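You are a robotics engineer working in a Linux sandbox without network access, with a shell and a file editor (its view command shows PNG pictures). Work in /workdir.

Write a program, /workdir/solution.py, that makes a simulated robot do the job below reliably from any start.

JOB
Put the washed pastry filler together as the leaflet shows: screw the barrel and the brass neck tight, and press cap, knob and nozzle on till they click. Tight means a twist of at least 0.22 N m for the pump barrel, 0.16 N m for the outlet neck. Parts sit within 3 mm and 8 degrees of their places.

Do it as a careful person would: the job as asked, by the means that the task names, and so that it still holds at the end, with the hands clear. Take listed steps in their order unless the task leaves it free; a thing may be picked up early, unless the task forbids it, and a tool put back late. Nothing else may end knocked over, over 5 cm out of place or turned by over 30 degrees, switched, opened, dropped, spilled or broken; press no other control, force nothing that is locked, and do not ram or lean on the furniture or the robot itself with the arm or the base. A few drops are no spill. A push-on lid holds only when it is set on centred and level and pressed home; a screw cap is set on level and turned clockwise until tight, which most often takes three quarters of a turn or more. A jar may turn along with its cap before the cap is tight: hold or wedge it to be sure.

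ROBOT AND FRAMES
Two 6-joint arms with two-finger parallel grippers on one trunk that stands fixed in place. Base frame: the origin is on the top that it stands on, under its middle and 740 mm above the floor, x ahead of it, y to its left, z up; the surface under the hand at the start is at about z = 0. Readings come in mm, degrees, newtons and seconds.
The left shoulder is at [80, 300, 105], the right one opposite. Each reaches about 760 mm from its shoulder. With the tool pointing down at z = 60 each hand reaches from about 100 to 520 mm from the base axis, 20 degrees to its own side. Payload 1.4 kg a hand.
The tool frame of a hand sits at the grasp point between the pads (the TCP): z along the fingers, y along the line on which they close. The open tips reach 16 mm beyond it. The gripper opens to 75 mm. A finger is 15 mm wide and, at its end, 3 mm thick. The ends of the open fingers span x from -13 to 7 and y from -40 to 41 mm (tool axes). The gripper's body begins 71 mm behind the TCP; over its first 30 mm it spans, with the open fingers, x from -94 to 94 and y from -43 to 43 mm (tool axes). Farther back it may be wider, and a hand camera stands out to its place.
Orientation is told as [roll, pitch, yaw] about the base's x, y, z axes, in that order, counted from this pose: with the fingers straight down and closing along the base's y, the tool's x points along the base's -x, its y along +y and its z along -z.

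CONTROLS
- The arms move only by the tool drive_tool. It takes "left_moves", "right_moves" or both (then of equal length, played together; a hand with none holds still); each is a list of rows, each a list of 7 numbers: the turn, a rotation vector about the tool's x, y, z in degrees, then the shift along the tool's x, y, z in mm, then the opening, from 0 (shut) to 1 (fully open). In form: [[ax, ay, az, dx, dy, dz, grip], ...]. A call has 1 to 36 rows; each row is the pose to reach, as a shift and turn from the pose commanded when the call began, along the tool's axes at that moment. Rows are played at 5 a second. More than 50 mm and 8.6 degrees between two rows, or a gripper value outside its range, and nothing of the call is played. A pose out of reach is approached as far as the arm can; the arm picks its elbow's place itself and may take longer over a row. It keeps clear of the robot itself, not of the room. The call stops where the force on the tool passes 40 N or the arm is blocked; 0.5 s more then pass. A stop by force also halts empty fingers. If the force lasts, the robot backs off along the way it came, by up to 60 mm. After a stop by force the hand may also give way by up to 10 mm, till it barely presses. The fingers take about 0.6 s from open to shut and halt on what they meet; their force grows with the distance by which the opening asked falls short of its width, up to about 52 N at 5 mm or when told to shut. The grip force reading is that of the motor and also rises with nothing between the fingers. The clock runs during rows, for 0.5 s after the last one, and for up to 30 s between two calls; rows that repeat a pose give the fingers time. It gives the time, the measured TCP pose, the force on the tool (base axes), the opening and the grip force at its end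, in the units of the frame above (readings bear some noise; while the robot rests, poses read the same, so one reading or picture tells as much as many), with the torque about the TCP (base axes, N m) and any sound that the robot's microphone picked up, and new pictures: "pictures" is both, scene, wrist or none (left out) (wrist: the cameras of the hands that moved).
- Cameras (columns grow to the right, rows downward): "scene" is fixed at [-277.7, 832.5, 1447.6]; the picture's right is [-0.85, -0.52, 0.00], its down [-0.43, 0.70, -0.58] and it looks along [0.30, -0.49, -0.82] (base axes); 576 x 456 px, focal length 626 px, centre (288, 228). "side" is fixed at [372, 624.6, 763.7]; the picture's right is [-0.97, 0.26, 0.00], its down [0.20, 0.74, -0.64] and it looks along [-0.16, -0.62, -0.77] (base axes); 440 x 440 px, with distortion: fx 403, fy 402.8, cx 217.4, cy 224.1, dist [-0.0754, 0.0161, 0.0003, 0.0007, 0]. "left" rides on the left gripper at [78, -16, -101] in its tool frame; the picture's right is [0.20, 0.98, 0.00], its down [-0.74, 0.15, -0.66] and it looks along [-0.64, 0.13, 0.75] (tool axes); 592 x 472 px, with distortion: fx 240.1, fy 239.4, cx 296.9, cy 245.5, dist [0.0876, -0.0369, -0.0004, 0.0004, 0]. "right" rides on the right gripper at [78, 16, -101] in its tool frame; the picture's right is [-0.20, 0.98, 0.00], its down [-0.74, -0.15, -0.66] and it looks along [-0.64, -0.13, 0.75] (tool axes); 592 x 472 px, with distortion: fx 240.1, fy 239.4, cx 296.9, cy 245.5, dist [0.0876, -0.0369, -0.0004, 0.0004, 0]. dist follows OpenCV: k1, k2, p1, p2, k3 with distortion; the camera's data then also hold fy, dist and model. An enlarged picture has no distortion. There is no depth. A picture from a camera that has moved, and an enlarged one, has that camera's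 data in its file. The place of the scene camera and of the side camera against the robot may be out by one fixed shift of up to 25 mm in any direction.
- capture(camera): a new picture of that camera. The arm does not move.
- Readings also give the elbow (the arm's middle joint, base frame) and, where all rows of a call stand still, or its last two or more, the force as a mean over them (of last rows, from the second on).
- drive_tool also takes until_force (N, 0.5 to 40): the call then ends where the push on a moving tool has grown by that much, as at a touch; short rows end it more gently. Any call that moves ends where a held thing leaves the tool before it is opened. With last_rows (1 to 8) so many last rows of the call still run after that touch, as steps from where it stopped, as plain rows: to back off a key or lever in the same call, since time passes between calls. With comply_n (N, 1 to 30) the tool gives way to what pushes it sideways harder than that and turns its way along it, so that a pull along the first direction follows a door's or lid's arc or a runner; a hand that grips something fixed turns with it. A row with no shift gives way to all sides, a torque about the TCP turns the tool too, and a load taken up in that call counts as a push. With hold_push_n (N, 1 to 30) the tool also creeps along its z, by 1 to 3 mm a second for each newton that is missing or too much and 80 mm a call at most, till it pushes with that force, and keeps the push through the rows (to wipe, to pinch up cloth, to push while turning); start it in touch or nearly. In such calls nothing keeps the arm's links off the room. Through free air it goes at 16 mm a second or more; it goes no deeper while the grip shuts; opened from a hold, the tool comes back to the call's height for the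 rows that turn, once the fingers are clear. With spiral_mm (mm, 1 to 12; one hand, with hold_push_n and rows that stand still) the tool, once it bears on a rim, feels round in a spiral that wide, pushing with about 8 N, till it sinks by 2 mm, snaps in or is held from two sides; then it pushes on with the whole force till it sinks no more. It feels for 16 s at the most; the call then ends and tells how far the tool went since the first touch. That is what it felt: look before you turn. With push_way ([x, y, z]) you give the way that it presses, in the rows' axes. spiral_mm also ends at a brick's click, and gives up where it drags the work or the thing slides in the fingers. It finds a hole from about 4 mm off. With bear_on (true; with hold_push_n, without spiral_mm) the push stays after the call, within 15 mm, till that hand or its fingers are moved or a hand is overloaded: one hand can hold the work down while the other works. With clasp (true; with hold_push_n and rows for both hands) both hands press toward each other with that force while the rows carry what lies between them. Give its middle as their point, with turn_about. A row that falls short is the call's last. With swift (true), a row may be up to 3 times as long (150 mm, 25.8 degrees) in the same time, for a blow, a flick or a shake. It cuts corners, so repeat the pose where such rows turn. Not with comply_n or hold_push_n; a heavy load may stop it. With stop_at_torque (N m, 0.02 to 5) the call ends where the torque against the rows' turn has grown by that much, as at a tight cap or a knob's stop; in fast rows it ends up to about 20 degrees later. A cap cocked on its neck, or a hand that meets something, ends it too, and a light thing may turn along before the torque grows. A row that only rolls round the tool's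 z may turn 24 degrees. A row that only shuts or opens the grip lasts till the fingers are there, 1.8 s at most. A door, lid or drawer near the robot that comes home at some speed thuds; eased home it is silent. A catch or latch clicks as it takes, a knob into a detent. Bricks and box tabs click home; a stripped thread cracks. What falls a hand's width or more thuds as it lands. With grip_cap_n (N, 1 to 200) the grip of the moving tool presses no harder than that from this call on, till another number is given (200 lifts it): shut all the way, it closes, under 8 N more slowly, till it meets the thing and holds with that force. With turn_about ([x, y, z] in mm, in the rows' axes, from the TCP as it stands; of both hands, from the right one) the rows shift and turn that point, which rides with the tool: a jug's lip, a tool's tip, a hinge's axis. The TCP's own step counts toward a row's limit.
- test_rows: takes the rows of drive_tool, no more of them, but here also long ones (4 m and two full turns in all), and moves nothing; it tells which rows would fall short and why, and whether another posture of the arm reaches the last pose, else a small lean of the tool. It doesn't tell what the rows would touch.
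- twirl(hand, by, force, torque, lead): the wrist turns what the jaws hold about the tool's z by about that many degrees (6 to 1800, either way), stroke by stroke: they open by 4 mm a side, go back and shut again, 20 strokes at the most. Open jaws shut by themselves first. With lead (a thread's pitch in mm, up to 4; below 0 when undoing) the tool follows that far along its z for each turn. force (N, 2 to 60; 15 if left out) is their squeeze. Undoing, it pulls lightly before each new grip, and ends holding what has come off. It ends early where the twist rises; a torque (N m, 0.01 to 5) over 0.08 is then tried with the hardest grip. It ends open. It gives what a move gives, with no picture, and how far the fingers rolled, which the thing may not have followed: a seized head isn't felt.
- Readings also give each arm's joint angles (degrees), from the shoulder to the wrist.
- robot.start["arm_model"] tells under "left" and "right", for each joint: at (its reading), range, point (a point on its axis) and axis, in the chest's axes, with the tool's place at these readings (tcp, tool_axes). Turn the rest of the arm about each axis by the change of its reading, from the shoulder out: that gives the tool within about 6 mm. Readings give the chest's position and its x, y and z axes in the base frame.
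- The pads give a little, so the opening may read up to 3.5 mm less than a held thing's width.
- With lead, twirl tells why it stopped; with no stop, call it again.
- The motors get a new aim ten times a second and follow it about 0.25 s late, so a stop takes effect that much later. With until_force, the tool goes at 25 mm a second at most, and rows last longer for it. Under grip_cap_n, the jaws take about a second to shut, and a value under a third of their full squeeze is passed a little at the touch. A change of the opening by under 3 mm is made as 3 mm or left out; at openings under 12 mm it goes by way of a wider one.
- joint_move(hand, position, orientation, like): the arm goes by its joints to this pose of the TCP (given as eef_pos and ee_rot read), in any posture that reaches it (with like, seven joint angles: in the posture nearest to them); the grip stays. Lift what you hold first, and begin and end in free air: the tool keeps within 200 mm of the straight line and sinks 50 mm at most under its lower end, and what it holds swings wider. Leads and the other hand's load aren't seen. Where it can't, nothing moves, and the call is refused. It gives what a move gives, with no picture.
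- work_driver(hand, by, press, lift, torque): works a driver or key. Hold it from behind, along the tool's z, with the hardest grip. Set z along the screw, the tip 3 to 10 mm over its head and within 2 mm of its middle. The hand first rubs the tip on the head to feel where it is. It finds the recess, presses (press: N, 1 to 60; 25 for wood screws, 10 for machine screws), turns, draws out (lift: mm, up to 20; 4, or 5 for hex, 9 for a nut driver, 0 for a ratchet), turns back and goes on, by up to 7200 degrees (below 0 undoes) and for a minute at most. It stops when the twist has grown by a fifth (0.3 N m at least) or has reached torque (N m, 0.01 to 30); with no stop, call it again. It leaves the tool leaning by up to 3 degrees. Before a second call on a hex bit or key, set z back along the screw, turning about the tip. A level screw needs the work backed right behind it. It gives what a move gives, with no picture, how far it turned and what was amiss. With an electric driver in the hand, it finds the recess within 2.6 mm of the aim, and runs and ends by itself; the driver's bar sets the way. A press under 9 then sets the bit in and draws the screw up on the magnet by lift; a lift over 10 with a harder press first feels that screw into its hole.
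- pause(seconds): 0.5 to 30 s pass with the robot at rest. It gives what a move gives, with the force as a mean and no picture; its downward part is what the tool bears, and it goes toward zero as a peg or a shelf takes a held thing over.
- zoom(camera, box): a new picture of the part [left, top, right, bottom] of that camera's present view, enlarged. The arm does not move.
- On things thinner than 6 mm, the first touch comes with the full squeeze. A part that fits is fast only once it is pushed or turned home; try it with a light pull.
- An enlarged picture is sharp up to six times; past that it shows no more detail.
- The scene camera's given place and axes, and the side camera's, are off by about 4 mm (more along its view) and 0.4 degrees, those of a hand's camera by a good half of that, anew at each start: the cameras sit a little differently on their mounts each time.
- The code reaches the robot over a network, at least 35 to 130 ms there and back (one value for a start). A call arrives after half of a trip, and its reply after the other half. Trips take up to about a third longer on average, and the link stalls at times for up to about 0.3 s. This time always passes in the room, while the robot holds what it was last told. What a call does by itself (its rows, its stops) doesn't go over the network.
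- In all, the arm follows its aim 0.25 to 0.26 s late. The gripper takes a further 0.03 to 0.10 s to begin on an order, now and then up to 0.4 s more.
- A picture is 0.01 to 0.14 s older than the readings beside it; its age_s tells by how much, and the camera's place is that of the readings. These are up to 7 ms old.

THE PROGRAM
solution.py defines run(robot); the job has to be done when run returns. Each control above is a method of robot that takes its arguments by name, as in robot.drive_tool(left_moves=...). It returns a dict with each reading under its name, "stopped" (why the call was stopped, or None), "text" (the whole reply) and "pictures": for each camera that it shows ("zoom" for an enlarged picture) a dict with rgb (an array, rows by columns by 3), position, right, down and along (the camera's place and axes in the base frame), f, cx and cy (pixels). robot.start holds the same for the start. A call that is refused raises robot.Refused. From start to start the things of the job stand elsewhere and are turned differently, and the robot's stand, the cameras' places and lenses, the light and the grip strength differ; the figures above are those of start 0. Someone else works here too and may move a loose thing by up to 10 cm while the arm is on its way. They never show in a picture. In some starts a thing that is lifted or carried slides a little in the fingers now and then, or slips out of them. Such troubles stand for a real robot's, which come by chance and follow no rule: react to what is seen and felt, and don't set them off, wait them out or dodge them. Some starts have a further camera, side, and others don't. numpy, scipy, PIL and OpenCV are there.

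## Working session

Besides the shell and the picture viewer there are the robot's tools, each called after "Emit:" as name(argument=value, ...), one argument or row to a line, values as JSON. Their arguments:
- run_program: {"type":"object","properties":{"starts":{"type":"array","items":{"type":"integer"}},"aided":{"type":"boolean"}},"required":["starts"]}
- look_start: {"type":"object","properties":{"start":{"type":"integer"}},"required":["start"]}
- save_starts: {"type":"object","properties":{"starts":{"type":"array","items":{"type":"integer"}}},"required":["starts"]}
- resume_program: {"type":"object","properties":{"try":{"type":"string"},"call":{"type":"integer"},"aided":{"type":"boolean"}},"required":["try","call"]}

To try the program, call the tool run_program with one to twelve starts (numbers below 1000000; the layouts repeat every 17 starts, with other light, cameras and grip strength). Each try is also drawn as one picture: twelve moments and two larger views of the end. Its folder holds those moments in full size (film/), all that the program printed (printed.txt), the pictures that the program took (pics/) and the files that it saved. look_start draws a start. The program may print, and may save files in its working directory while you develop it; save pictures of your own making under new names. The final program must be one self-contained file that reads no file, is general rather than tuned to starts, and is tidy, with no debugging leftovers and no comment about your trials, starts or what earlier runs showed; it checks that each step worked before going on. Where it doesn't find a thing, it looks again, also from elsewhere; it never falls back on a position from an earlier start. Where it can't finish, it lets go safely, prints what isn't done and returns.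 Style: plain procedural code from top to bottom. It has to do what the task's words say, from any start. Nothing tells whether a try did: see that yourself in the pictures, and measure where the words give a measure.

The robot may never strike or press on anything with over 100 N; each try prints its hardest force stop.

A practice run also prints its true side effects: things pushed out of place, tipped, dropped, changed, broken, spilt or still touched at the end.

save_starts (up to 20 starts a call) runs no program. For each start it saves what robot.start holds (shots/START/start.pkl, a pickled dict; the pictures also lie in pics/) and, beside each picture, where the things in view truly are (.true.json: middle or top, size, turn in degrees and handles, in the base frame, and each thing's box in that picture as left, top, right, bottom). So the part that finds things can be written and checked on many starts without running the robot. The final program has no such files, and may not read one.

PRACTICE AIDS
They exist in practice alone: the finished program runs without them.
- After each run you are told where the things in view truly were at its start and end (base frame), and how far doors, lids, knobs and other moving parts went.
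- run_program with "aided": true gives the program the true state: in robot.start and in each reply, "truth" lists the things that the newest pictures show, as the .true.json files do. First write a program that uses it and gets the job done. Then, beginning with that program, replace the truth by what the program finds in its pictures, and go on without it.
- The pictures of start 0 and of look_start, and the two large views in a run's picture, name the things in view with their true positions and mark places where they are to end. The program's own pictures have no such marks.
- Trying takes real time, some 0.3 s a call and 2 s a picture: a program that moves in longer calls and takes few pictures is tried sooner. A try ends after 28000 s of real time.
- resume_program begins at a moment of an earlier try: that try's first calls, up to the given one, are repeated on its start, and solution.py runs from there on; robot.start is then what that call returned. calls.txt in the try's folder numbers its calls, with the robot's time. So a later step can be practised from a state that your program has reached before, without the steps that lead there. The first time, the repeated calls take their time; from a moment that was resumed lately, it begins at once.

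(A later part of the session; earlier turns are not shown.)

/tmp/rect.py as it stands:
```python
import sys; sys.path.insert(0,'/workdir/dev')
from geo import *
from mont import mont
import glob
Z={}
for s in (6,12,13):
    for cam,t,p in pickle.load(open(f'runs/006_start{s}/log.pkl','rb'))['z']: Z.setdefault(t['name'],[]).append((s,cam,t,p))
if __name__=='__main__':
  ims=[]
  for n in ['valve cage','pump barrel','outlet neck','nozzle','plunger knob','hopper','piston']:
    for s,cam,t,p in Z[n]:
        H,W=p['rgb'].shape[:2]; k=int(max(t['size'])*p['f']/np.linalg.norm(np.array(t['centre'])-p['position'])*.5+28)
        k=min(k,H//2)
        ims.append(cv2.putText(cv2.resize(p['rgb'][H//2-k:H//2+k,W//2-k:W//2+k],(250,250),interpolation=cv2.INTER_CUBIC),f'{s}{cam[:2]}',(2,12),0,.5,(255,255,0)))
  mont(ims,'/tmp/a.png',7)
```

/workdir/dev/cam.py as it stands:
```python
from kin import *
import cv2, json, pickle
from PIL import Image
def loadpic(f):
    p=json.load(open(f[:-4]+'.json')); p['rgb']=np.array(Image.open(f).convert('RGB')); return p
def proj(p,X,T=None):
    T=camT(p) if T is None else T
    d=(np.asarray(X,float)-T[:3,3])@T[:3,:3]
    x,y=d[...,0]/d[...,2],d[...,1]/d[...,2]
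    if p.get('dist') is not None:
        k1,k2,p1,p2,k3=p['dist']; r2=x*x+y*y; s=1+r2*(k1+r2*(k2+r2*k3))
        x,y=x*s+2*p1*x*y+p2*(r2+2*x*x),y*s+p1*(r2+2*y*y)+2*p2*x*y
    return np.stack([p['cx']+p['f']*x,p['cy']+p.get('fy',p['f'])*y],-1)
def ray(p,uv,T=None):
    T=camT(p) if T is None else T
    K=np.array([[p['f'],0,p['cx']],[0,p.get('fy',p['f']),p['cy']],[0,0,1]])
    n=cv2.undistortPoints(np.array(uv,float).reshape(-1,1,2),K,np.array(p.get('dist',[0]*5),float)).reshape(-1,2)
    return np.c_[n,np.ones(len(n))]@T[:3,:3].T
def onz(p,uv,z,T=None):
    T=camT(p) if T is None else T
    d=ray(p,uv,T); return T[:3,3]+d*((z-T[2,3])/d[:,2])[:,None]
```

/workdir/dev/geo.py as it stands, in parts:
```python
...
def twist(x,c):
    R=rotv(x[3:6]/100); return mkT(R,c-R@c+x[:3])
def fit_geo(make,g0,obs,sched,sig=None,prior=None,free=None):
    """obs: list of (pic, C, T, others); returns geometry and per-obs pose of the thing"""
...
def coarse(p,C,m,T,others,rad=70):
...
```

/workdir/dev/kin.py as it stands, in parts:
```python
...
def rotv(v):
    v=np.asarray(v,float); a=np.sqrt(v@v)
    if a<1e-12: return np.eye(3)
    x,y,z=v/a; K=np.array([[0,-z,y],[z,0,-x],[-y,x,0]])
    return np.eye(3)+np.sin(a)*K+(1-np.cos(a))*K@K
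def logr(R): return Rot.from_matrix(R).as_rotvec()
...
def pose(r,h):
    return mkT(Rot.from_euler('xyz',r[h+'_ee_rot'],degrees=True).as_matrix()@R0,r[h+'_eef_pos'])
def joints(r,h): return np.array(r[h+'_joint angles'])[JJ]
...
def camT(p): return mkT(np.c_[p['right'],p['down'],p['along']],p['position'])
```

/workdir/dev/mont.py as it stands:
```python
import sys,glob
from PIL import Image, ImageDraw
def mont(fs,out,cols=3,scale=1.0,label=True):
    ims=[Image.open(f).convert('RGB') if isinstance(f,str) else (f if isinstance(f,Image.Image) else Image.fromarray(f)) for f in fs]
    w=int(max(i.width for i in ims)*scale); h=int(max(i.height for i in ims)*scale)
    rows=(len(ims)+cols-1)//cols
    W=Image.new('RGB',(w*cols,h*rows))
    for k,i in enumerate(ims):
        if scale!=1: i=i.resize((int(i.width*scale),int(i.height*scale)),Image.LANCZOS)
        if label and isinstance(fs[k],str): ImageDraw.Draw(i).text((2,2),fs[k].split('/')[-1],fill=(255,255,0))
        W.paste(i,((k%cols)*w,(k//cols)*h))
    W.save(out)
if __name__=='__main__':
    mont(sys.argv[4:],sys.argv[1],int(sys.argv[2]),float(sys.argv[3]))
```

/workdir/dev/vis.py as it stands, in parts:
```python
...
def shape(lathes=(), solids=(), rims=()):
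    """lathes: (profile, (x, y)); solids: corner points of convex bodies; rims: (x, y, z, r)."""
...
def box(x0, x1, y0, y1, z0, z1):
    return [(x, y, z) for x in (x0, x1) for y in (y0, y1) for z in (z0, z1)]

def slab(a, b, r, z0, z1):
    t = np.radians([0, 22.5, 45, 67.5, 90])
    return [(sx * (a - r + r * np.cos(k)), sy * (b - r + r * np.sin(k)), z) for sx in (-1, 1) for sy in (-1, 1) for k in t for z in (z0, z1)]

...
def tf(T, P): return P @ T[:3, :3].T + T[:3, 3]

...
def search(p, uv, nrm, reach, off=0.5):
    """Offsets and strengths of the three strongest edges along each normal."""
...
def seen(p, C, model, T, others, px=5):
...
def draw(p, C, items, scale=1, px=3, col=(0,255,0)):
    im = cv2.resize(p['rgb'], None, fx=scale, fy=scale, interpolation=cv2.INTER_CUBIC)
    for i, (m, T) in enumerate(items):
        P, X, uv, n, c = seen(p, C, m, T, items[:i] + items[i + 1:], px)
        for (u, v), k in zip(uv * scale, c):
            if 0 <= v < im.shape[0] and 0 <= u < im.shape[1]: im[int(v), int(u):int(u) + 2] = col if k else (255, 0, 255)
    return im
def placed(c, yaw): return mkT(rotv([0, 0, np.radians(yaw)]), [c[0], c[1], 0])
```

View /tmp/a.png

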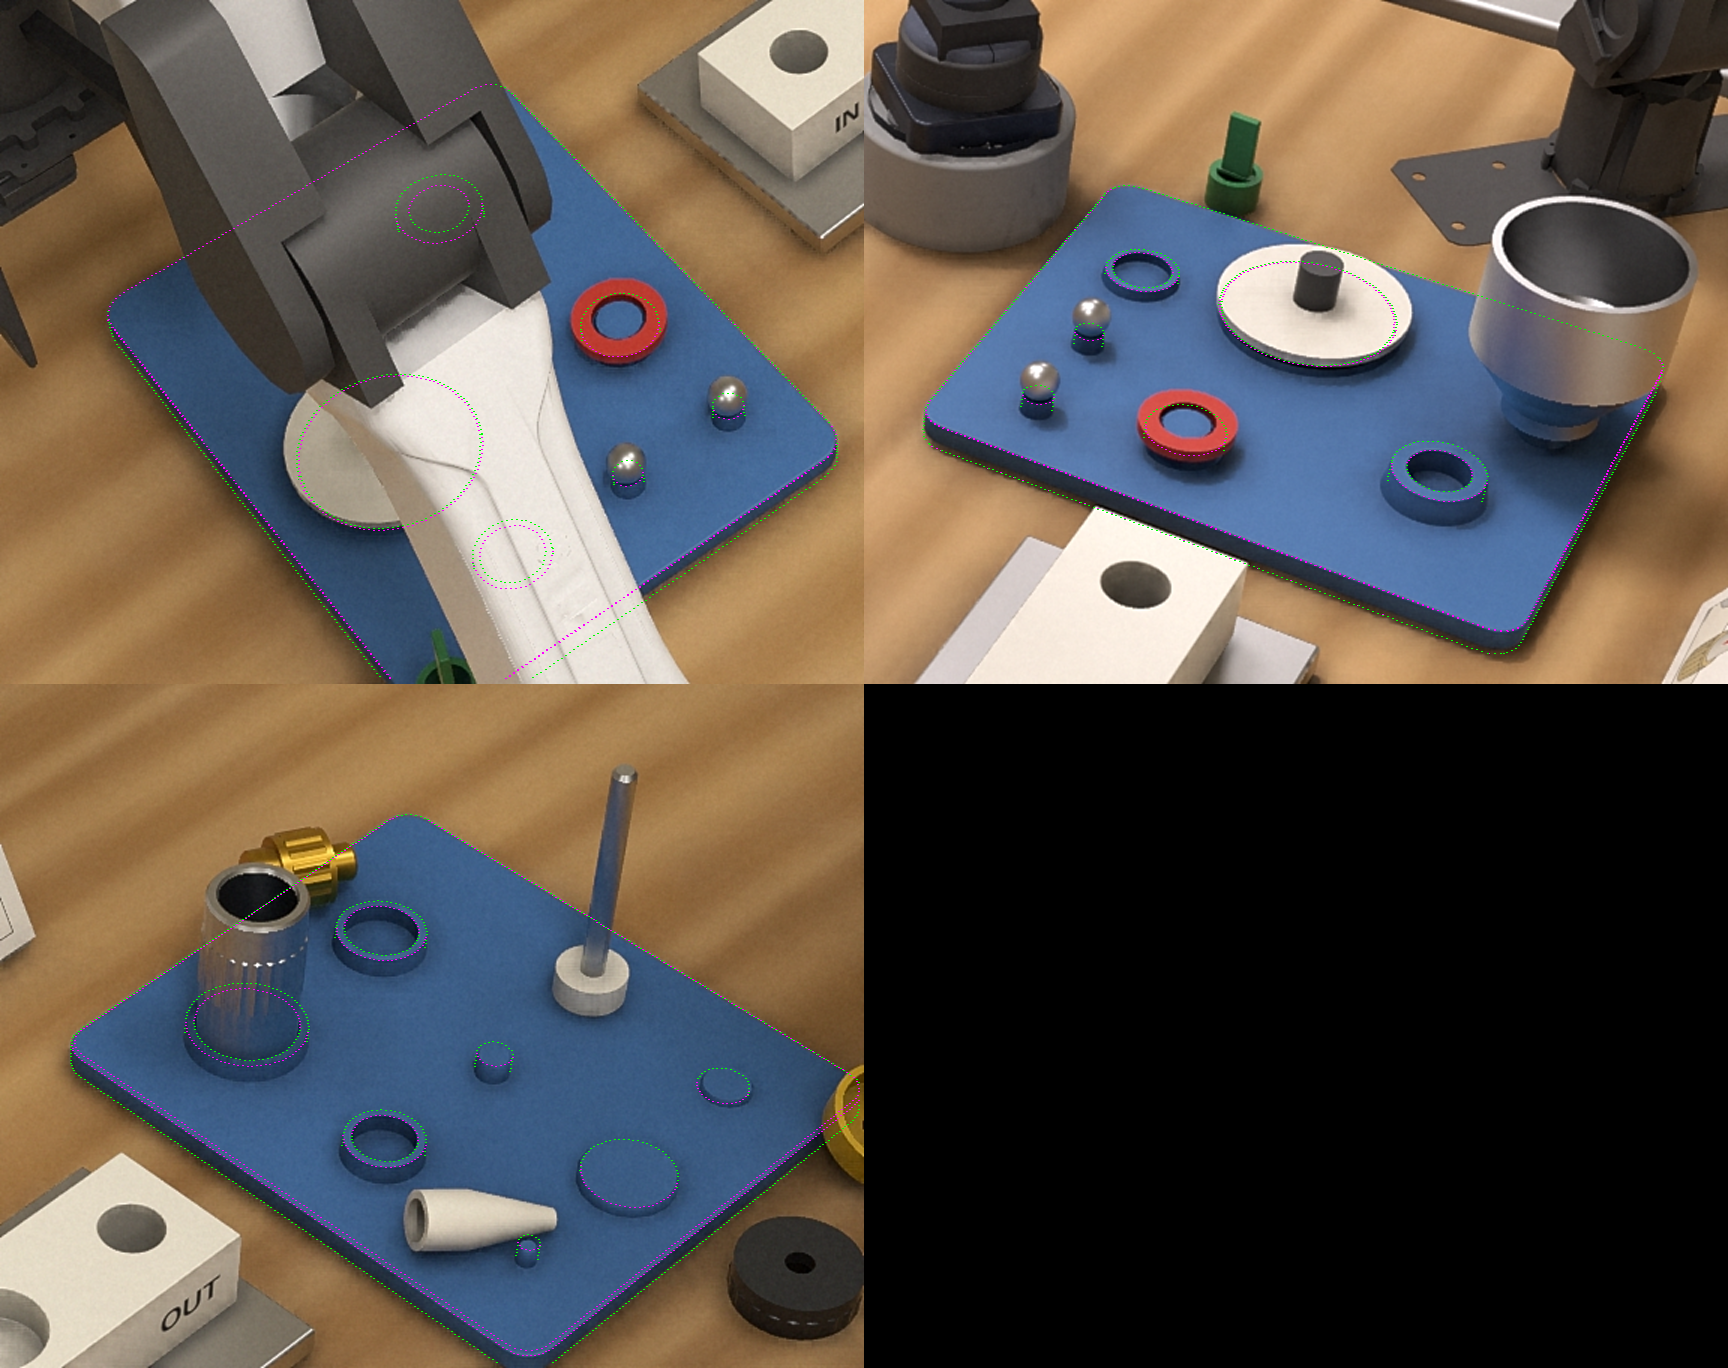

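```bash
cd /workdir; cat > /tmp/fp3.py <<'EOF'
import sys; sys.path.insert(0,'/workdir/dev'); sys.path.insert(0,'/tmp')
from rect import *
np.set_printoptions(precision=2,suppress=True,linewidth=170)
cor=pickle.load(open('/tmp/cor.pkl','rb'))
L=lambda p,**k:shape(lathes=[(p,(0,0))],**k)
M={
'valve cage':(46,lambda g:L([(g[0],0),(g[1],0),(g[1],g[2]),(g[0],g[2])],solids=[box(-g[3],g[3],-g[4],g[4],g[2],46)]),[9,12,16,7,2]),
'gasket':(5,lambda g:L([(g[0],0),(g[1],0),(g[1],g[2]),(g[0],g[2])]),[10.5,19.5,5]),
'pump barrel':(75,lambda g:L([(g[0],0),(g[1]-g[2],0),(g[1],g[2]),(g[1],75-g[2]),(g[1]-g[2],75),(g[3],75)]),[15,20,1,15]),
'outlet neck':(45,lambda g:L([(g[0],0),(g[1],0),(g[1],g[2]),(g[3],g[2]),(g[3],g[4]),(g[5],g[4]),(g[5],45-g[6]),(g[5]-g[6],45),(g[0],45)]),[4,12,11,15.3,33,7.5,1]),
'piston':(115,lambda g:L([(0,0),(g[0],0),(g[0],g[1]),(g[2],g[1]),(g[2],g[4]-g[3]),(g[2]-g[3],g[4]),(0,g[4])]),[14.5,14,5,1.5,115]),
'barrel cap':(16,lambda g:L([(20.3,0),(g[0],0),(g[0],g[2]),(g[1],g[2]),(g[1],10),(20.3,10)]),[24.3,5.5,16]),
'plunger knob':(25,lambda g:L([(g[0],0),(g[1],0),(g[2],g[3]),(g[2],g[4]),(g[5],25),(0,25),(0,14),(g[0],14)]),[5.3,11,16,5,20,11]),
'nozzle':(55,lambda g:L([(g[0],0),(g[1],0),(g[2],g[3]),(g[4],55),(2,55),(4,13),(g[0],13)]),[8,11.5,11,20,3.5]),
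'drip collar':(13,lambda g:L([(g[0],0),(g[1],0),(g[1],g[4]),(g[2],g[4]),(g[2],g[3]),(g[0],g[3])]),[12,27,24,3,13]),
'hopper':(88,lambda g:L([(9,0),(g[0],0),(g[0],g[1]),(g[2],g[1]),(g[2],g[3]),(g[4],g[5]),(g[4],88),(g[6],88),(g[6],g[7]),(9,g[3])]),[12,10,19,18,38,42,35,43]),
'hopper cover':(30,lambda g:L([(0,0),(g[0],0),(g[0],g[1]),(g[2],g[1]),(g[2],g[3]),(g[4],g[3]),(g[4],g[5]),(0,g[5])]),[34,6,40,10,8,30]),
'valve ball':(16,lambda g:L([(g[0]*np.sin(a),8-g[0]*np.cos(a)) for a in np.linspace(0,np.pi,13)]),[8.]),
}
def score(p,C,m,T):
    P,X,uv,nr,ct=seen(p,C,m,T,[]); pos,stg=search(p,uv,nr,3)
    return (np.minimum(stg,12)/12*(np.abs(pos)<1.2)).max(1).mean()
def poses(t,h):
    c=np.array(t['centre']); out=[]
    if t['tilt']==0: Rs=[rotv([0,0,np.radians(t['yaw'])])]
    elif t['tilt']==180: Rs=[rotv([np.pi,0,0])]
    else: Rs=[rotv([0,0,np.radians(t['yaw']+a)])@rotv([0,np.radians(t['tilt']),0]) for a in ((90,-90,100,-100,80,-80) if t['tilt']>60 else range(0,360,45))]
    return [mkT(R,c-R[:,2]*h/2) for R in Rs]
ims=[]
for n in sys.argv[1:] or M:
    h,mk,g0=M[n]; m=mk(g0); obs=[]
    for s,cam,t,p in Z[n]:
        C=cor[s,cam]; best=[]
        for T in poses(t,h):
            try:
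                T=coarse(p,C,m,T,[],35)
                T=fit_geo(lambda g:m,[],[[p,C,T,[]]],[(7,4),(7,3),(5,2),(3,1)],prior=[3,3,3]+[.7 if t['tilt'] in(0,180) else 8]*3)[1][0]
                best.append((score(p,C,m,T),T))
            except Exception as e: pass
        if best and max(b[0] for b in best)>.33: obs.append([p,C,max(best,key=lambda b:b[0])[1],[]])
    g,Ts,st=fit_geo(mk,g0,obs,[(9,4)]*3+[(5,1.5)]*3+[(3,.7)]*4,sig=[2]*len(g0),prior=[2,2,2,1,1,1])
    print(n,len(obs),g,np.array(st))
    k=np.argsort([-score(o[0],o[1],mk(g),T)*o[0]['f']/np.linalg.norm(o[1][:3,3]-T[:3,3]) for o,T in zip(obs,Ts)])[:2]
    for i in k:
        o,T=obs[i],Ts[i]; p=o[0]; c=proj(p,T[:3,3]+T[:3,2]*h/2,o[1]); r=(max(h,g.max() if 'cover' not in n else 80,2*g[1] if len(g)>1 else 0, 2*g[0])*.6+3)*p['f']/np.linalg.norm(o[1][:3,3]-T[:3,3])
        k=145/r; q=dict(p,f=p['f']*k,cx=(p['cx']-c[0]+r)*k,cy=(p['cy']-c[1]+r)*k,rgb=cv2.warpAffine(p['rgb'],np.array([[k,0,(r-c[0]+.5)*k-.5],[0,k,(r-c[1]+.5)*k-.5]]),(290,290),flags=cv2.INTER_CUBIC))
        ims.append(draw(q,o[1],[(mk(g),T)],1,5))
mont(ims,'/tmp/a.png',6)
EOF
python3 /tmp/fp3.py
```

```text
valve cage 6 [ 8.89 12.02 16.09  6.5   2.06] [0.28 0.21 0.34 0.32 0.26 0.21]
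gasket 6 [11.36 19.52  4.93] [0.13 0.11 0.19 0.41 0.14 0.09]
pump barrel 6 [15.01 20.04  0.95 14.91] [0.86 0.77 0.24 0.52 1.15 0.89]
outlet neck 5 [ 4.78 11.69 10.74 15.85 32.82  7.73  1.18] [0.81 0.39 0.37 0.61 1.07]
piston 6 [ 14.51  13.72   4.94   1.4  114.69] [0.11 0.1  0.85 1.02 0.28 0.32]
barrel cap 6 [24.58  5.64 15.9 ] [0.23 0.13 0.15 0.34 0.27 0.15]
plunger knob 6 [ 5.23 11.04 15.97  5.85 19.94 11.03] [0.2  0.17 0.19 0.14 0.26 0.26]
nozzle 2 [ 8.   11.45 10.95 19.99  3.34] [0.63 1.13]
drip collar 5 [12.1  27.07 23.93  3.93 13.  ] [0.1  0.58 0.07 0.23 0.13]
hopper 5 [11.48 10.23 18.91 17.66 38.07 43.65 34.71 43.77] [0.18 0.26 0.28 0.19 0.12]
hopper cover 6 [33.44  6.05 40.14 10.11  8.92 29.19] [0.56 0.08 0.19 0.24 0.12 0.11]
valve ball 11 [7.91] [0.25 0.24 0.23 0.12 0.43 0.4  0.64 0.16 0.13 0.2  0.26]
```

View /tmp/a.png

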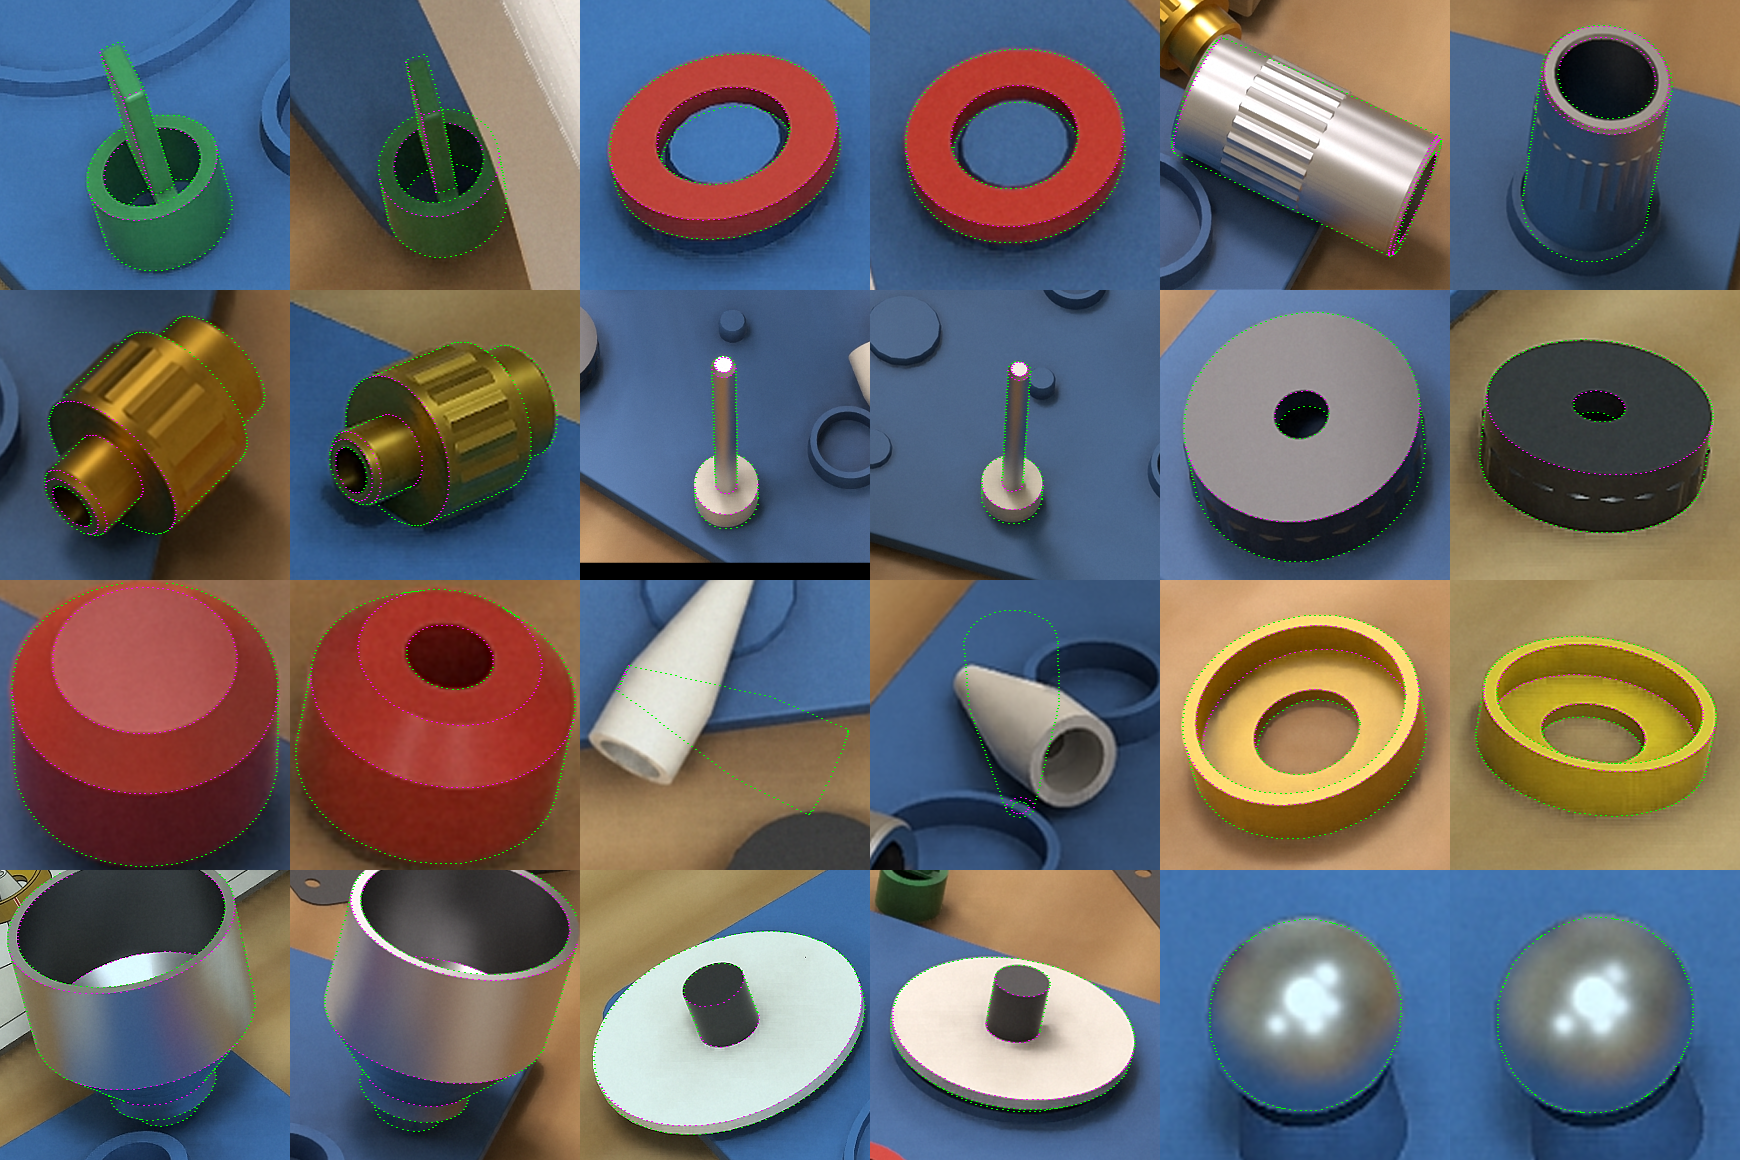

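```bash
cd /workdir; cat > dev/models.py <<'EOF'
from vis import *
def ring(x,y,ri,ro,h): return ([(ri,12),(ro,12),(ro,h),(ri,h)],(x,y))
def peg(x,y,r,h): return ([(0,12),(r,12),(r,h),(0,h)],(x,y))
def board(a,b): return slab(a,b,12,3,11)+slab(a-1,b-1,11,2,12)
L=lambda p,**k:shape(lathes=[(p,(0,0))],**k)
M={
'base':shape(solids=[box(-122,122,-60,60,2.8,13.2)+box(-121.2,121.2,-59.2,59.2,2,14),box(-110,110,-30,30,14,50)],rims=[(-78,0,50,12.5),(12,0,50,20.5),(84,0,50,12.5)]),
'hopper board':shape(solids=[board(100,125)],lathes=[ring(-35,-85,12.6,15.6,17),ring(-45,-15,35,38,15),ring(35,70,12.5,18.2,23),peg(20,-85,6,20),peg(70,-85,6,20),peg(60,-25,16,20)]),
'pump board':shape(solids=[board(105,120)],lathes=[ring(-50,70,20.8,24,19),ring(30,70,15,18.2,19),ring(-60,-10,12.6,15.8,19),peg(5,-10,7,21),peg(-65,-85,4,21),peg(-5,-85,18.5,16),peg(60,-80,10,15)]),
'cage':L([(9,0),(12,0),(12,16),(9,16)],solids=[box(-6.5,6.5,-2,2,16,46)]),
'gasket':L([(11.4,0),(19.5,0),(19.5,5),(11.4,5)]),
'barrel':L([(15,0),(19,0),(20,1),(20,74),(19,75),(15,75)]),
'neck':L([(4.7,0),(11.8,0),(11.8,11),(16,11),(16,33),(7.7,33),(7.7,44),(6.6,45),(4.7,45)]),
'piston':L([(0,0),(14.5,0),(14.5,14),(5,14),(5,113.5),(3.5,115),(0,115)]),
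'cap':L([(20.3,0),(24.5,0),(24.5,16),(5.6,16),(5.6,10),(20.3,10)]),
'knob':L([(5.2,0),(11,0),(16,6),(16,20),(11,25),(0,25),(0,14),(5.2,14)]),
'nozzle':L([(8,0),(11.5,0),(11,20),(3.5,55),(2,55),(4,13),(8,13)]),
'collar':L([(12,0),(27,0),(27,13),(24,13),(24,4),(12,4)]),
'hopper':L([(9,0),(11.8,0),(11.8,10),(19,10),(19,18),(38,44),(38,88),(34.7,88),(34.7,44),(9,18)]),
'cover':L([(0,0),(33.5,0),(33.5,6),(40,6),(40,10),(9,10),(9,29.5),(0,29.5)]),
'ball':L([(8*np.sin(a),8-8*np.cos(a)) for a in np.linspace(0,np.pi,13)]),
}
HGT=dict(cage=46,gasket=5,barrel=75,neck=45,piston=115,cap=16,knob=25,nozzle=55,collar=13,hopper=88,cover=30,ball=16)
def short(n): return n if 'board' in n else n.split()[-1]
EOF
cat > /tmp/em.py <<'EOF'
import sys; sys.path.insert(0,'/workdir/dev')
from geo import *
from models import *
from mont import mont
np.set_printoptions(precision=2,suppress=True,linewidth=170)
def fitcam(p,C,items,occ,sched,pr=(15,4)):
    C0=C.copy()
    for reach,s in sched:
        A=[];R=[];W=[]
        for i,(m,T) in enumerate(items):
            P,X,uv,nr,ct=seen(p,C,m,T,items[:i]+items[i+1:]+occ)
            if len(P)<3: continue
            pos,stg=search(p,uv,nr,reach); k=(np.minimum(stg,25)*np.exp(-.5*(pos/(reach*.7))**2)).argmax(1); r=pos[np.arange(len(k)),k]
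            w=np.clip(stg[np.arange(len(k)),k]/14,0,1)**2/(1+(r/s)**2)**2/s**2*np.where(ct,1,.3)
            A.append(np.array([((proj(p,X,twist(.02*np.eye(6)[k],C[:3,3])@C)-uv)*nr).sum(1)/.02 for k in range(6)]).T); R.append(r); W.append(w)
        A,R,W=map(np.concatenate,(A,R,W))
        H=A.T@(W[:,None]*A)+np.diag([1/pr[0]**2]*3+[1/(pr[1]*1.75)**2]*3)*10
        C=twist(np.linalg.solve(H,A.T@(W*R)),C[:3,3])@C
    return C,((np.abs(R)<.8)&(W>.1)).mean(),np.sqrt(np.diag(np.linalg.inv(H)))
for s in (0,3,11):
    log=pickle.load(open(f'runs/005_start{s}/log.pkl','rb')); tr=log[0]['r']['truth']
    items=[(M[short(t['name'])],placed(t['centre'],t['yaw'])) for t in tr if short(t['name']) in('base','hopper board','pump board')]
    for t in tr:
        n=short(t['name'])
        if n in ('cover','gasket','hopper','cap','knob','collar') and t['tilt']==0: items.append((M[n],mkT(np.eye(3),np.array(t['centre'])-[0,0,HGT[n]/2])))
    out=[]
    for h in ('left','right'):
        E=[e for e in log[1:] if e['h']==h]
        S=np.array([e['r']['pictures'][h]['rgb'].max(2) for e in E]); m=(np.percentile(S,75,axis=0)<125).astype(np.uint8); m[:170]=0
        free=1-cv2.dilate(m,np.ones((9,9),np.uint8))
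        for e in E:
            p=e['r']['pictures'][h]; p['free']=free; best=None
            for k in range(4):
                C=camT(p); C=twist(np.r_[0,0,0,np.random.randn(3)*2.5*(k>0)],C[:3,3])@C
                res=fitcam(p,C,items,[],[(22,12),(22,8),(14,5),(8,3),(5,1.5),(3,.7),(3,.5)])
                if best is None or res[1]>best[1]: best=res
                if best[1]>.5: break
            C,q,sd=best; out.append(dict(h=h,C=C,q=q,sd=sd,r={k:v for k,v in e['r'].items() if k!='pictures'},C0=camT(p),cmd=e['q']))
            del p['lab']
    print(s,np.array([o['q'] for o in out]))
    pickle.dump((out,{k:v for k,v in log[0]['r'].items() if k!='pictures'},items),open(f'/tmp/em{s}.pkl','wb'))
EOF
time python3 /tmp/em.py
cat > /tmp/em2.py <<'EOF'
import sys; sys.path.insert(0,'/workdir/dev')
from geo import *
np.set_printoptions(precision=2,suppress=True,linewidth=170)
out,st,_=pickle.load(open('/tmp/em0.pkl','rb'))
for h in ('left','right'):
    A=arm(st,h); qp=A['at']
    for o in out:
        if o['h']!=h: continue
        q=joints(o['r'],h); T=pose(o['r'],h); Tt=o['C']@inv(o['C0'])@T
        A2=dict(A,rng=A['rng']+[-20,20])
        q0,_=ik(A2,T,q); q1,_=ik(A2,Tt,q)
        if o['q']>.42: print(h[0],'%.2f'%o['q'],np.round(q).astype(int),np.sign(o['cmd']-qp).astype(int),q1-q0,Tt[:3,3]-T[:3,3])
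        qp=o['cmd']
EOF
python3 /tmp/em2.py
```

```text
0 [0.65 0.69 0.63 0.64 0.15 0.57 0.76 0.68 0.24 0.62 0.65 0.7  0.64 0.67 0.59 0.76 0.56 0.66 0.59 0.56 0.12 0.67 0.17 0.31 0.7  0.65 0.19 0.36 0.7  0.42 0.76 0.7  0.61
 0.66 0.29 0.39 0.7  0.83 0.64 0.76 0.7  0.61 0.13 0.76]
3 [0.65 0.6  0.64 0.68 0.68 0.62 0.73 0.62 0.65 0.63 0.67 0.74 0.64 0.7  0.56 0.71 0.59 0.61 0.68 0.7  0.58 0.61 0.53 0.49 0.62 0.28 0.59 0.56 0.59 0.57 0.77 0.65 0.59
 0.24 0.68 0.61 0.54 0.58 0.77 0.64 0.4  0.67 0.27 0.76]
11 [0.18 0.67 0.68 0.47 0.71 0.57 0.76 0.53 0.48 0.62 0.62 0.65 0.34 0.61 0.66 0.4  0.73 0.37 0.38 0.51 0.22 0.58 0.31 0.58 0.61 0.77 0.25 0.47 0.63 0.73 0.67 0.71 0.61
 0.66 0.75 0.67 0.7  0.61 0.79 0.57 0.72 0.74 0.72 0.73]
l 0.65 [ 24  -6 102  72  84  53] [ 1 -1  1 -1 -1  1] [-0.9   0.05 -0.56  1.97 -1.4  -0.81] [-5.3   2.88  2.84]
l 0.69 [ -2 -17 111  77  75  95] [-1 -1  1  1 -1  1] [-1.18  1.64 -1.95  2.26 -2.16 -1.09] [ 0.14 -0.9   5.52]
l 0.63 [16  9 79 73 78 71] [ 1  1 -1 -1  1 -1] [-1.44  1.   -2.03  2.99 -2.2  -0.88] [-2.71  4.38  4.26]
l 0.64 [  4 -20 107  81 101  65] [-1 -1  1  1  1 -1] [-0.91  1.18 -1.35  1.74 -2.52 -0.69] [-2.39 -3.93  2.25]
l 0.57 [23  3 88 74 78 -1] [-1  1 -1  1 -1  1] [-1.35  0.44 -1.12  2.54 -1.71 -1.28] [-4.18  5.    3.22]
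l 0.76 [  8 -14 117  56  60 108] [-1 -1  1 -1 -1  1] [-1.58  1.69 -2.23  3.31 -2.23 -1.78] [-0.29  2.99  4.59]
l 0.68 [-17 -28 118  58  82  78] [-1 -1  1  1  1 -1] [-0.6   1.22 -0.99  1.52 -2.49 -0.16] [-0.56 -4.5   0.61]
l 0.62 [10 -2 96 80 86 15] [-1 -1  1  1 -1 -1] [-1.45  0.67 -1.22  2.11 -2.04 -0.95] [-3.31  1.5   3.9 ]
l 0.65 [  9 -18 116  52  80  85] [-1 -1  1 -1 -1  1] [-1.35  1.01 -1.24  2.36 -2.4  -1.35] [-3.71  1.14  0.83]
l 0.70 [  5  -2  93  74 103  -4] [-1  1 -1  1  1 -1] [-0.94  0.88 -1.37  2.11 -2.51 -0.59] [-3.59 -1.92  0.27]
l 0.64 [ 23 -14 124  27  49  19] [ 1 -1  1 -1 -1  1] [-2.34  0.88 -0.95  3.79 -2.82 -2.57] [-2.05  9.55 -1.47]
l 0.67 [ 12  -7 105  56  68  29] [-1  1 -1  1  1  1] [-1.43  0.85 -1.24  2.7  -2.37 -1.46] [-4.07  3.18  2.55]
l 0.59 [ 29  -7 104  60  69 -13] [ 1 -1 -1  1  1 -1] [-1.92  0.18 -0.39  2.52 -1.98 -1.7 ] [-3.79  7.99  0.53]
l 0.76 [-15   2  97  67  74  68] [-1  1 -1  1  1  1] [-0.65  1.21 -2.03  2.46 -2.22 -0.4 ] [-0.51 -2.24  5.6 ]
l 0.56 [ 28 -26 126  38  69 -55] [ 1 -1  1 -1 -1 -1] [-2.14  0.63 -0.8   3.12 -2.46 -1.8 ] [-3.66  6.98 -3.64]
l 0.66 [ 1  5 93 65 65 52] [-1  1 -1  1 -1  1] [-1.11  1.05 -1.9   2.82 -2.13 -1.01] [-2.27  1.8   5.58]
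l 0.59 [ 31   0  95  69  90 -45] [ 1 -1  1  1  1 -1] [-1.25  0.32 -1.25  2.91 -1.52 -1.12] [-4.89  6.11  2.31]
l 0.56 [ 29 -24 118  64 122  63] [-1 -1  1 -1  1  1] [-1.45  0.53 -0.49  1.32 -2.65 -1.54] [-4.71  1.1  -3.1 ]
l 0.67 [ 28  15  73  81  97 -37] [-1  1 -1  1  1 -1] [-1.48  1.82 -2.93  3.59 -2.2  -1.06] [-2.1   4.74  0.47]
r 0.70 [ 36  10  82  80  68 -37] [-1  1 -1  1 -1  1] [ 0.93  0.85 -0.97 -0.07 -0.52 -3.51] [ 1.87  7.05 -0.44]
r 0.65 [ 14 -17 110  69  96  96] [-1 -1  1 -1  1  1] [-1.44 -0.09  0.3  -0.29 -2.07 -5.64] [-3.46 -1.11 -1.25]
r 0.70 [ 10  10  92  79  55 108] [-1  1 -1  1 -1  1] [-0.59 -0.5   1.26 -0.92 -1.21 -4.91] [-3.78 -0.88  0.58]
r 0.76 [ 32  10  81  72  55 -50] [ 1  1 -1 -1 -1 -1] [ 0.66  0.75 -1.46  0.52 -0.27 -3.39] [2.22 5.48 2.52]
r 0.70 [  5  -3 100  70  69 -11] [-1 -1  1 -1  1  1] [-0.02  0.76 -0.7  -0.19 -1.67 -4.32] [4.61 1.89 0.41]
r 0.61 [ 52   7  88  59 100  46] [ 1  1 -1 -1  1  1] [-0.26  1.05 -0.77  0.19 -0.97 -5.  ] [ 1.52 -0.62 -3.2 ]
r 0.66 [-13 -21 122  50  55  -1] [-1 -1  1 -1 -1 -1] [-0.48  0.76 -0.67 -0.2  -1.92 -4.17] [ 3.81 -1.03  2.19]
r 0.70 [ 36  -6  99  65  81 -38] [ 1 -1  1 -1 -1 -1] [ 0.79  0.97 -0.94  0.25 -0.3  -3.42] [2.26 5.41 0.37]
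r 0.83 [-15   8  88  73  77  62] [-1  1 -1  1 -1  1] [-1.27  0.25  0.25 -0.47 -2.19 -5.38] [-1.8  -3.12 -0.62]
r 0.64 [27 26 65 73 65 58] [ 1  1 -1 -1 -1 -1] [-0.53  1.35 -1.42  0.66 -1.12 -4.7 ] [ 2.45 -2.22 -2.49]
r 0.76 [ 21 -20 116  55  77 -91] [-1 -1  1 -1  1 -1] [ 1.68 -0.34  0.4  -0.32 -0.23 -2.86] [-2.05  9.47  0.83]
r 0.70 [ 29   1  93  58  76 -86] [ 1  1 -1  1 -1  1] [ 0.99  0.38 -0.59  0.4  -0.14 -3.52] [-0.59  7.7   1.76]
r 0.61 [-16   9  84  81  77 -31] [-1  1 -1  1  1  1] [-0.33  0.6  -0.58 -0.14 -2.23 -4.39] [ 5.56  0.51 -0.39]
r 0.76 [ 27 -21 112  60  72 -92] [-1 -1  1  1 -1 -1] [ 1.84 -0.37  0.34 -0.41  0.18 -2.81] [-2.68  8.68  1.47]
real	0m55.722s
user	0m55.872s
sys	0m0.138s
```

```bash
cd /workdir; cat > /tmp/em3.py <<'EOF'
import sys; sys.path.insert(0,'/workdir/dev')
from geo import *
np.set_printoptions(precision=2,suppress=True,linewidth=190)
def build(s,h):
    out,st,_=pickle.load(open(f'/tmp/em{s}.pkl','rb')); A=arm(st,h); qp=A['at']; D=[]
    for o in out:
        if o['h']!=h: continue
        q=joints(o['r'],h); T=pose(o['r'],h); F,P,X=fk(A,q,True); C0=o['C0']; c=C0[:3,3]
        if o['q']>.5 and o['sd'].max()<1.5:
            e=np.r_[o['C'][:3,3]-c,200*logr(o['C'][:3,:3]@C0[:3,:3].T)]
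            J=np.r_[np.cross(X,c-P).T,200*X.T]*np.pi/180
            tw=lambda R,p:np.c_[np.r_[R,0*R],np.r_[np.cross(R.T,c-p).T,200*R]*np.pi/180]
            ms=[(1.,(P[1]+P[2])/2),(.6,P[2]),(.8,(P[2]+P[3])/2),(.4,P[3]),(.4,P[4]),(.7,tf(F,np.array([-44,0,-90.])))]
            first=[1,1,2,2,3,5]
            g=np.array([sum(m*np.cross(p-P[j],[0,0,-9.81e-3])@X[j] for (m,p),f in zip(ms,first) if f>=j) for j in range(6)])
            D.append(dict(e=e,off=J,mount=tw(T[:3,:3],c),base=tw(np.eye(3),P[0]),grav=(J*g)[:,1:],back=J*np.sign(o['cmd']-qp),gs=(J*np.sign(g))[:,4:],
               gain=J*np.radians(q-[0,0,90,60,90,0]),s1=np.c_[J*np.sin(np.radians(q)),J*np.cos(np.radians(q))],s2=np.c_[J*np.sin(np.radians(2*q)),J*np.cos(np.radians(2*q))],g=g,q=q))
        qp=o['cmd']
    return D
if __name__=='__main__':
  for keys in (['off'],['off','mount'],['off','mount','base'],['off','mount','grav'],['off','mount','back'],['off','mount','gain'],['off','mount','grav','gs'],['off','mount','grav','back'],['off','mount','grav','gain'],['off','mount','grav','base'],['off','mount','grav','s1']):
    r=[]
    for s in (0,3,11):
        for h in ('left','right'):
            D=build(s,h); A=np.vstack([np.hstack([d[k] for k in keys]) for d in D]); b=np.concatenate([d['e'] for d in D])
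            x=np.linalg.solve(A.T@A+.02*np.eye(A.shape[1]),A.T@b); e=b-A@x
            r.append(np.sqrt((e@e)/(len(b)-A.shape[1])))
            if keys==['off','mount','grav','back']: print('   ',s,h,len(D),x)
    print(keys,np.array(r))
EOF
python3 /tmp/em3.py
```

```text
['off'] [1.64 2.35 1.47 1.52 2.2  2.77]
['off', 'mount'] [1.33 1.25 0.95 1.28 2.14 2.15]
['off', 'mount', 'base'] [0.93 0.73 0.77 0.82 0.94 0.75]
['off', 'mount', 'grav'] [1.27 1.21 0.83 1.12 1.98 2.07]
['off', 'mount', 'back'] [1.27 1.21 0.89 1.2  2.07 2.03]
['off', 'mount', 'gain'] [1.23 1.2  0.87 1.02 1.73 1.83]
['off', 'mount', 'grav', 'gs'] [1.27 1.2  0.84 1.13 2.   2.07]
    0 left 19 [-1.37  1.6  -2.47  1.47 -1.86 -0.47  2.13  0.6  -4.22  0.22  0.31  0.56 -0.11  0.31  0.26 -0.46  0.22 -0.08  0.13  0.06 -0.12 -0.15 -0.09]
    0 right 14 [-0.11 -0.6  -3.21  0.   -1.08 -3.73 -4.97 -1.45  1.58 -0.14  0.21 -0.6   0.09  0.63  0.02 -1.09 -0.08  0.03 -0.09 -0.05 -0.05 -0.26 -0.14]
    3 left 22 [ 0.59 -1.04  4.87 -1.47  0.72  2.03 -2.03  0.74 -2.13  0.05  0.38  0.35  0.02 -0.76  1.09  0.37 -0.06  0.01  0.07  0.05  0.01 -0.13 -0.12]
    3 right 17 [-0.77 -0.96  4.16 -1.3  -2.47 -1.15  2.17 -1.19 -2.35  0.16  0.36 -0.07  0.07 -0.58  0.9   0.56 -0.04  0.11 -0.04 -0.1  -0.09  0.   -0.14]
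    11 left 14 [ 1.22 -3.5   3.23 -3.33  0.57 -0.05 -0.77 -3.89 -1.23  0.19  0.26 -2.24  0.22 -0.15  0.69  1.96 -0.02  0.18 -0.06  0.09 -0.    0.12 -0.13]
    11 right 19 [ 1.08 -2.7   6.9  -4.24  0.66  2.66 -0.36 -0.02 -8.4   0.01  0.1  -0.86  0.12 -0.74  0.97 -0.03 -0.23  0.28  0.   -0.1   0.   -0.13  0.07]
['off', 'mount', 'grav', 'back'] [1.24 1.18 0.8  1.08 1.99 2.  ]
['off', 'mount', 'grav', 'gain'] [1.26 1.19 0.73 0.99 1.65 1.77]
['off', 'mount', 'grav', 'base'] [0.86 0.6  0.67 0.67 0.8  0.68]
['off', 'mount', 'grav', 's1'] [1.27 1.18 0.75 0.92 1.69 1.75]
```

```bash
cd /workdir; cat > /tmp/em4.py <<'EOF'
import sys; sys.path.insert(0,'/tmp')
from em3 import *
DD={(s,h):build(s,h) for s in (0,3,11) for h in ('left','right')}
for D in DD.values():
    for d in D:
        d['bt']=d['base'][:,:3]; d['br']=d['base'][:,3:5]; d['bz']=d['base'][:,2:3]; d['bxy']=d['base'][:,:2]
for keys,show in ((['off','mount','bt'],0),(['off','mount','br'],0),(['off','mount','grav','bt'],1),(['off','mount','grav','bt','br'],0),(['off','mount','grav','bt','back'],1),(['off','mount','grav','bt','gain'],0),(['off','mount','grav','bt','gs'],0),(['off','mount','grav','bt','back','gs'],0),(['off','mount','grav','bt','back','s1'],0)):
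    r=[]
    for (s,h),D in DD.items():
        A=np.vstack([np.hstack([d[k] for k in keys]) for d in D]); b=np.concatenate([d['e'] for d in D])
        x=np.linalg.solve(A.T@A+.03*np.eye(A.shape[1]),A.T@b); e=b-A@x
        r.append(np.sqrt((e@e)/(len(b)-A.shape[1])))
        if show: print('   ',s,h[0],x[:6],x[6:12],x[12:17],x[17:20],x[20:],e.reshape(-1,6).std(0) if show and 'back' in keys else '')
    print(keys,np.array(r))
EOF
python3 /tmp/em4.py
```

```text
['off', 'mount', 'bt'] [0.98 1.14 0.76 1.06 1.02 0.78]
['off', 'mount', 'br'] [1.29 0.74 0.89 0.92 1.65 1.63]
    0 l [-0.44 -0.04  0.02  1.05 -1.84 -0.25] [ 1.4  -0.36 -4.15  0.07  0.26 -0.04] [-0.01  0.08  0.5   1.18  0.12] [5.92 3.04 0.89] [] 
    0 r [-0.49  0.05 -3.07 -0.53 -1.33 -3.89] [-4.64 -1.66  2.53 -0.15  0.19 -0.82] [ 0.05  0.63  0.23  0.52 -0.05] [-3.02  0.87  3.32] [] 
    3 l [ 0.14 -0.59  3.04 -1.86  0.58  1.28] [-1.85 -0.3  -0.34  0.    0.4   0.01] [ 0.02 -0.4   0.86  0.9  -0.02] [-3.87 -0.12  3.36] [] 
    3 r [-0.82 -0.35  1.78 -1.23 -2.48 -1.43] [ 2.1  -0.67 -0.66  0.15  0.35  0.15] [ 0.06 -0.21  0.7   0.32 -0.03] [-3.04 -1.47  1.6 ] [] 
    11 l [-0.17 -0.57  0.83 -4.25  0.2   0.55] [-0.04 -0.31  2.67  0.32  0.25 -0.39] [ 0.04  0.06  0.95  0.98 -0.  ] [-13.72  -0.35   5.88] [] 
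    11 r [-0.14 -0.31  0.85 -3.47  0.31  1.49] [ 0.72  1.31 -2.05  0.08  0.07 -0.74] [ 0.03 -0.04  0.65  0.13  0.06] [-11.87   0.12   3.14] [] 
['off', 'mount', 'grav', 'bt'] [0.96 1.12 0.69 1.02 0.97 0.76]
['off', 'mount', 'grav', 'bt', 'br'] [0.86 0.59 0.67 0.67 0.8  0.67]
    0 l [-0.47  0.16 -0.31  1.4  -1.78 -0.26] [ 1.56 -0.37 -4.08  0.11  0.27 -0.03] [-0.03  0.09  0.27  0.67  0.13] [5.66 3.05 0.25] [-0.02  0.05  0.02 -0.08 -0.11 -0.12] [1.04 0.69 0.92 0.73 0.96 0.45]
    0 r [-0.48  0.09 -3.62 -0.46 -1.19 -3.79] [-4.63 -1.65  1.97 -0.16  0.19 -0.88] [ 0.06  0.74 -0.17 -0.91 -0.01] [-3.33  0.83  3.25] [-0.02 -0.1  -0.06 -0.07 -0.26 -0.13] [0.53 0.52 1.07 1.42 0.7  0.5 ]
    3 l [ 0.23 -0.41  2.62 -1.82  0.58  1.26] [-1.8  -0.41 -0.35  0.01  0.39 -0.1 ] [ 0.01 -0.36  0.93  0.4  -0.04] [-4.14  0.42  3.02] [-0.06  0.02  0.03  0.02 -0.12 -0.12] [0.65 0.56 0.68 0.58 0.55 0.34]
    3 r [-0.81 -0.39  1.58 -1.12 -2.47 -1.43] [ 2.08 -0.63 -0.72  0.15  0.36  0.17] [ 0.06 -0.17  0.59  0.31 -0.03] [-2.69 -1.4   1.39] [ 0.02 -0.05 -0.04 -0.06 -0.02 -0.12] [0.78 0.72 1.13 1.19 0.61 0.47]
    11 l [-0.11 -0.57  1.1  -4.    0.23  0.65] [ 0.06 -0.42  2.66  0.33  0.25 -0.39] [ 0.06 -0.07  1.03  1.15  0.01] [-13.6    0.06   4.71] [-0.02 -0.01  0.1   0.05  0.03 -0.14] [0.53 0.75 1.12 1.03 0.63 0.53]
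    11 r [-0.17 -0.42  0.   -3.37  0.32  1.47] [ 0.81  1.33 -1.85  0.07  0.09 -0.73] [ 0.06  0.1   0.56 -0.21  0.01] [-12.14   0.19   3.16] [-0.   -0.09 -0.03 -0.   -0.11 -0.1 ] [0.61 0.63 0.79 0.67 0.55 0.43]
['off', 'mount', 'grav', 'bt', 'back'] [0.94 1.06 0.64 1.03 0.96 0.73]
['off', 'mount', 'grav', 'bt', 'gain'] [0.98 1.14 0.65 0.97 0.92 0.77]
['off', 'mount', 'grav', 'bt', 'gs'] [0.96 1.1  0.7  1.03 0.99 0.76]
['off', 'mount', 'grav', 'bt', 'back', 'gs'] [0.94 1.02 0.64 1.04 0.98 0.73]
['off', 'mount', 'grav', 'bt', 'back', 's1'] [0.98 0.99 0.56 0.91 0.86 0.73]
```

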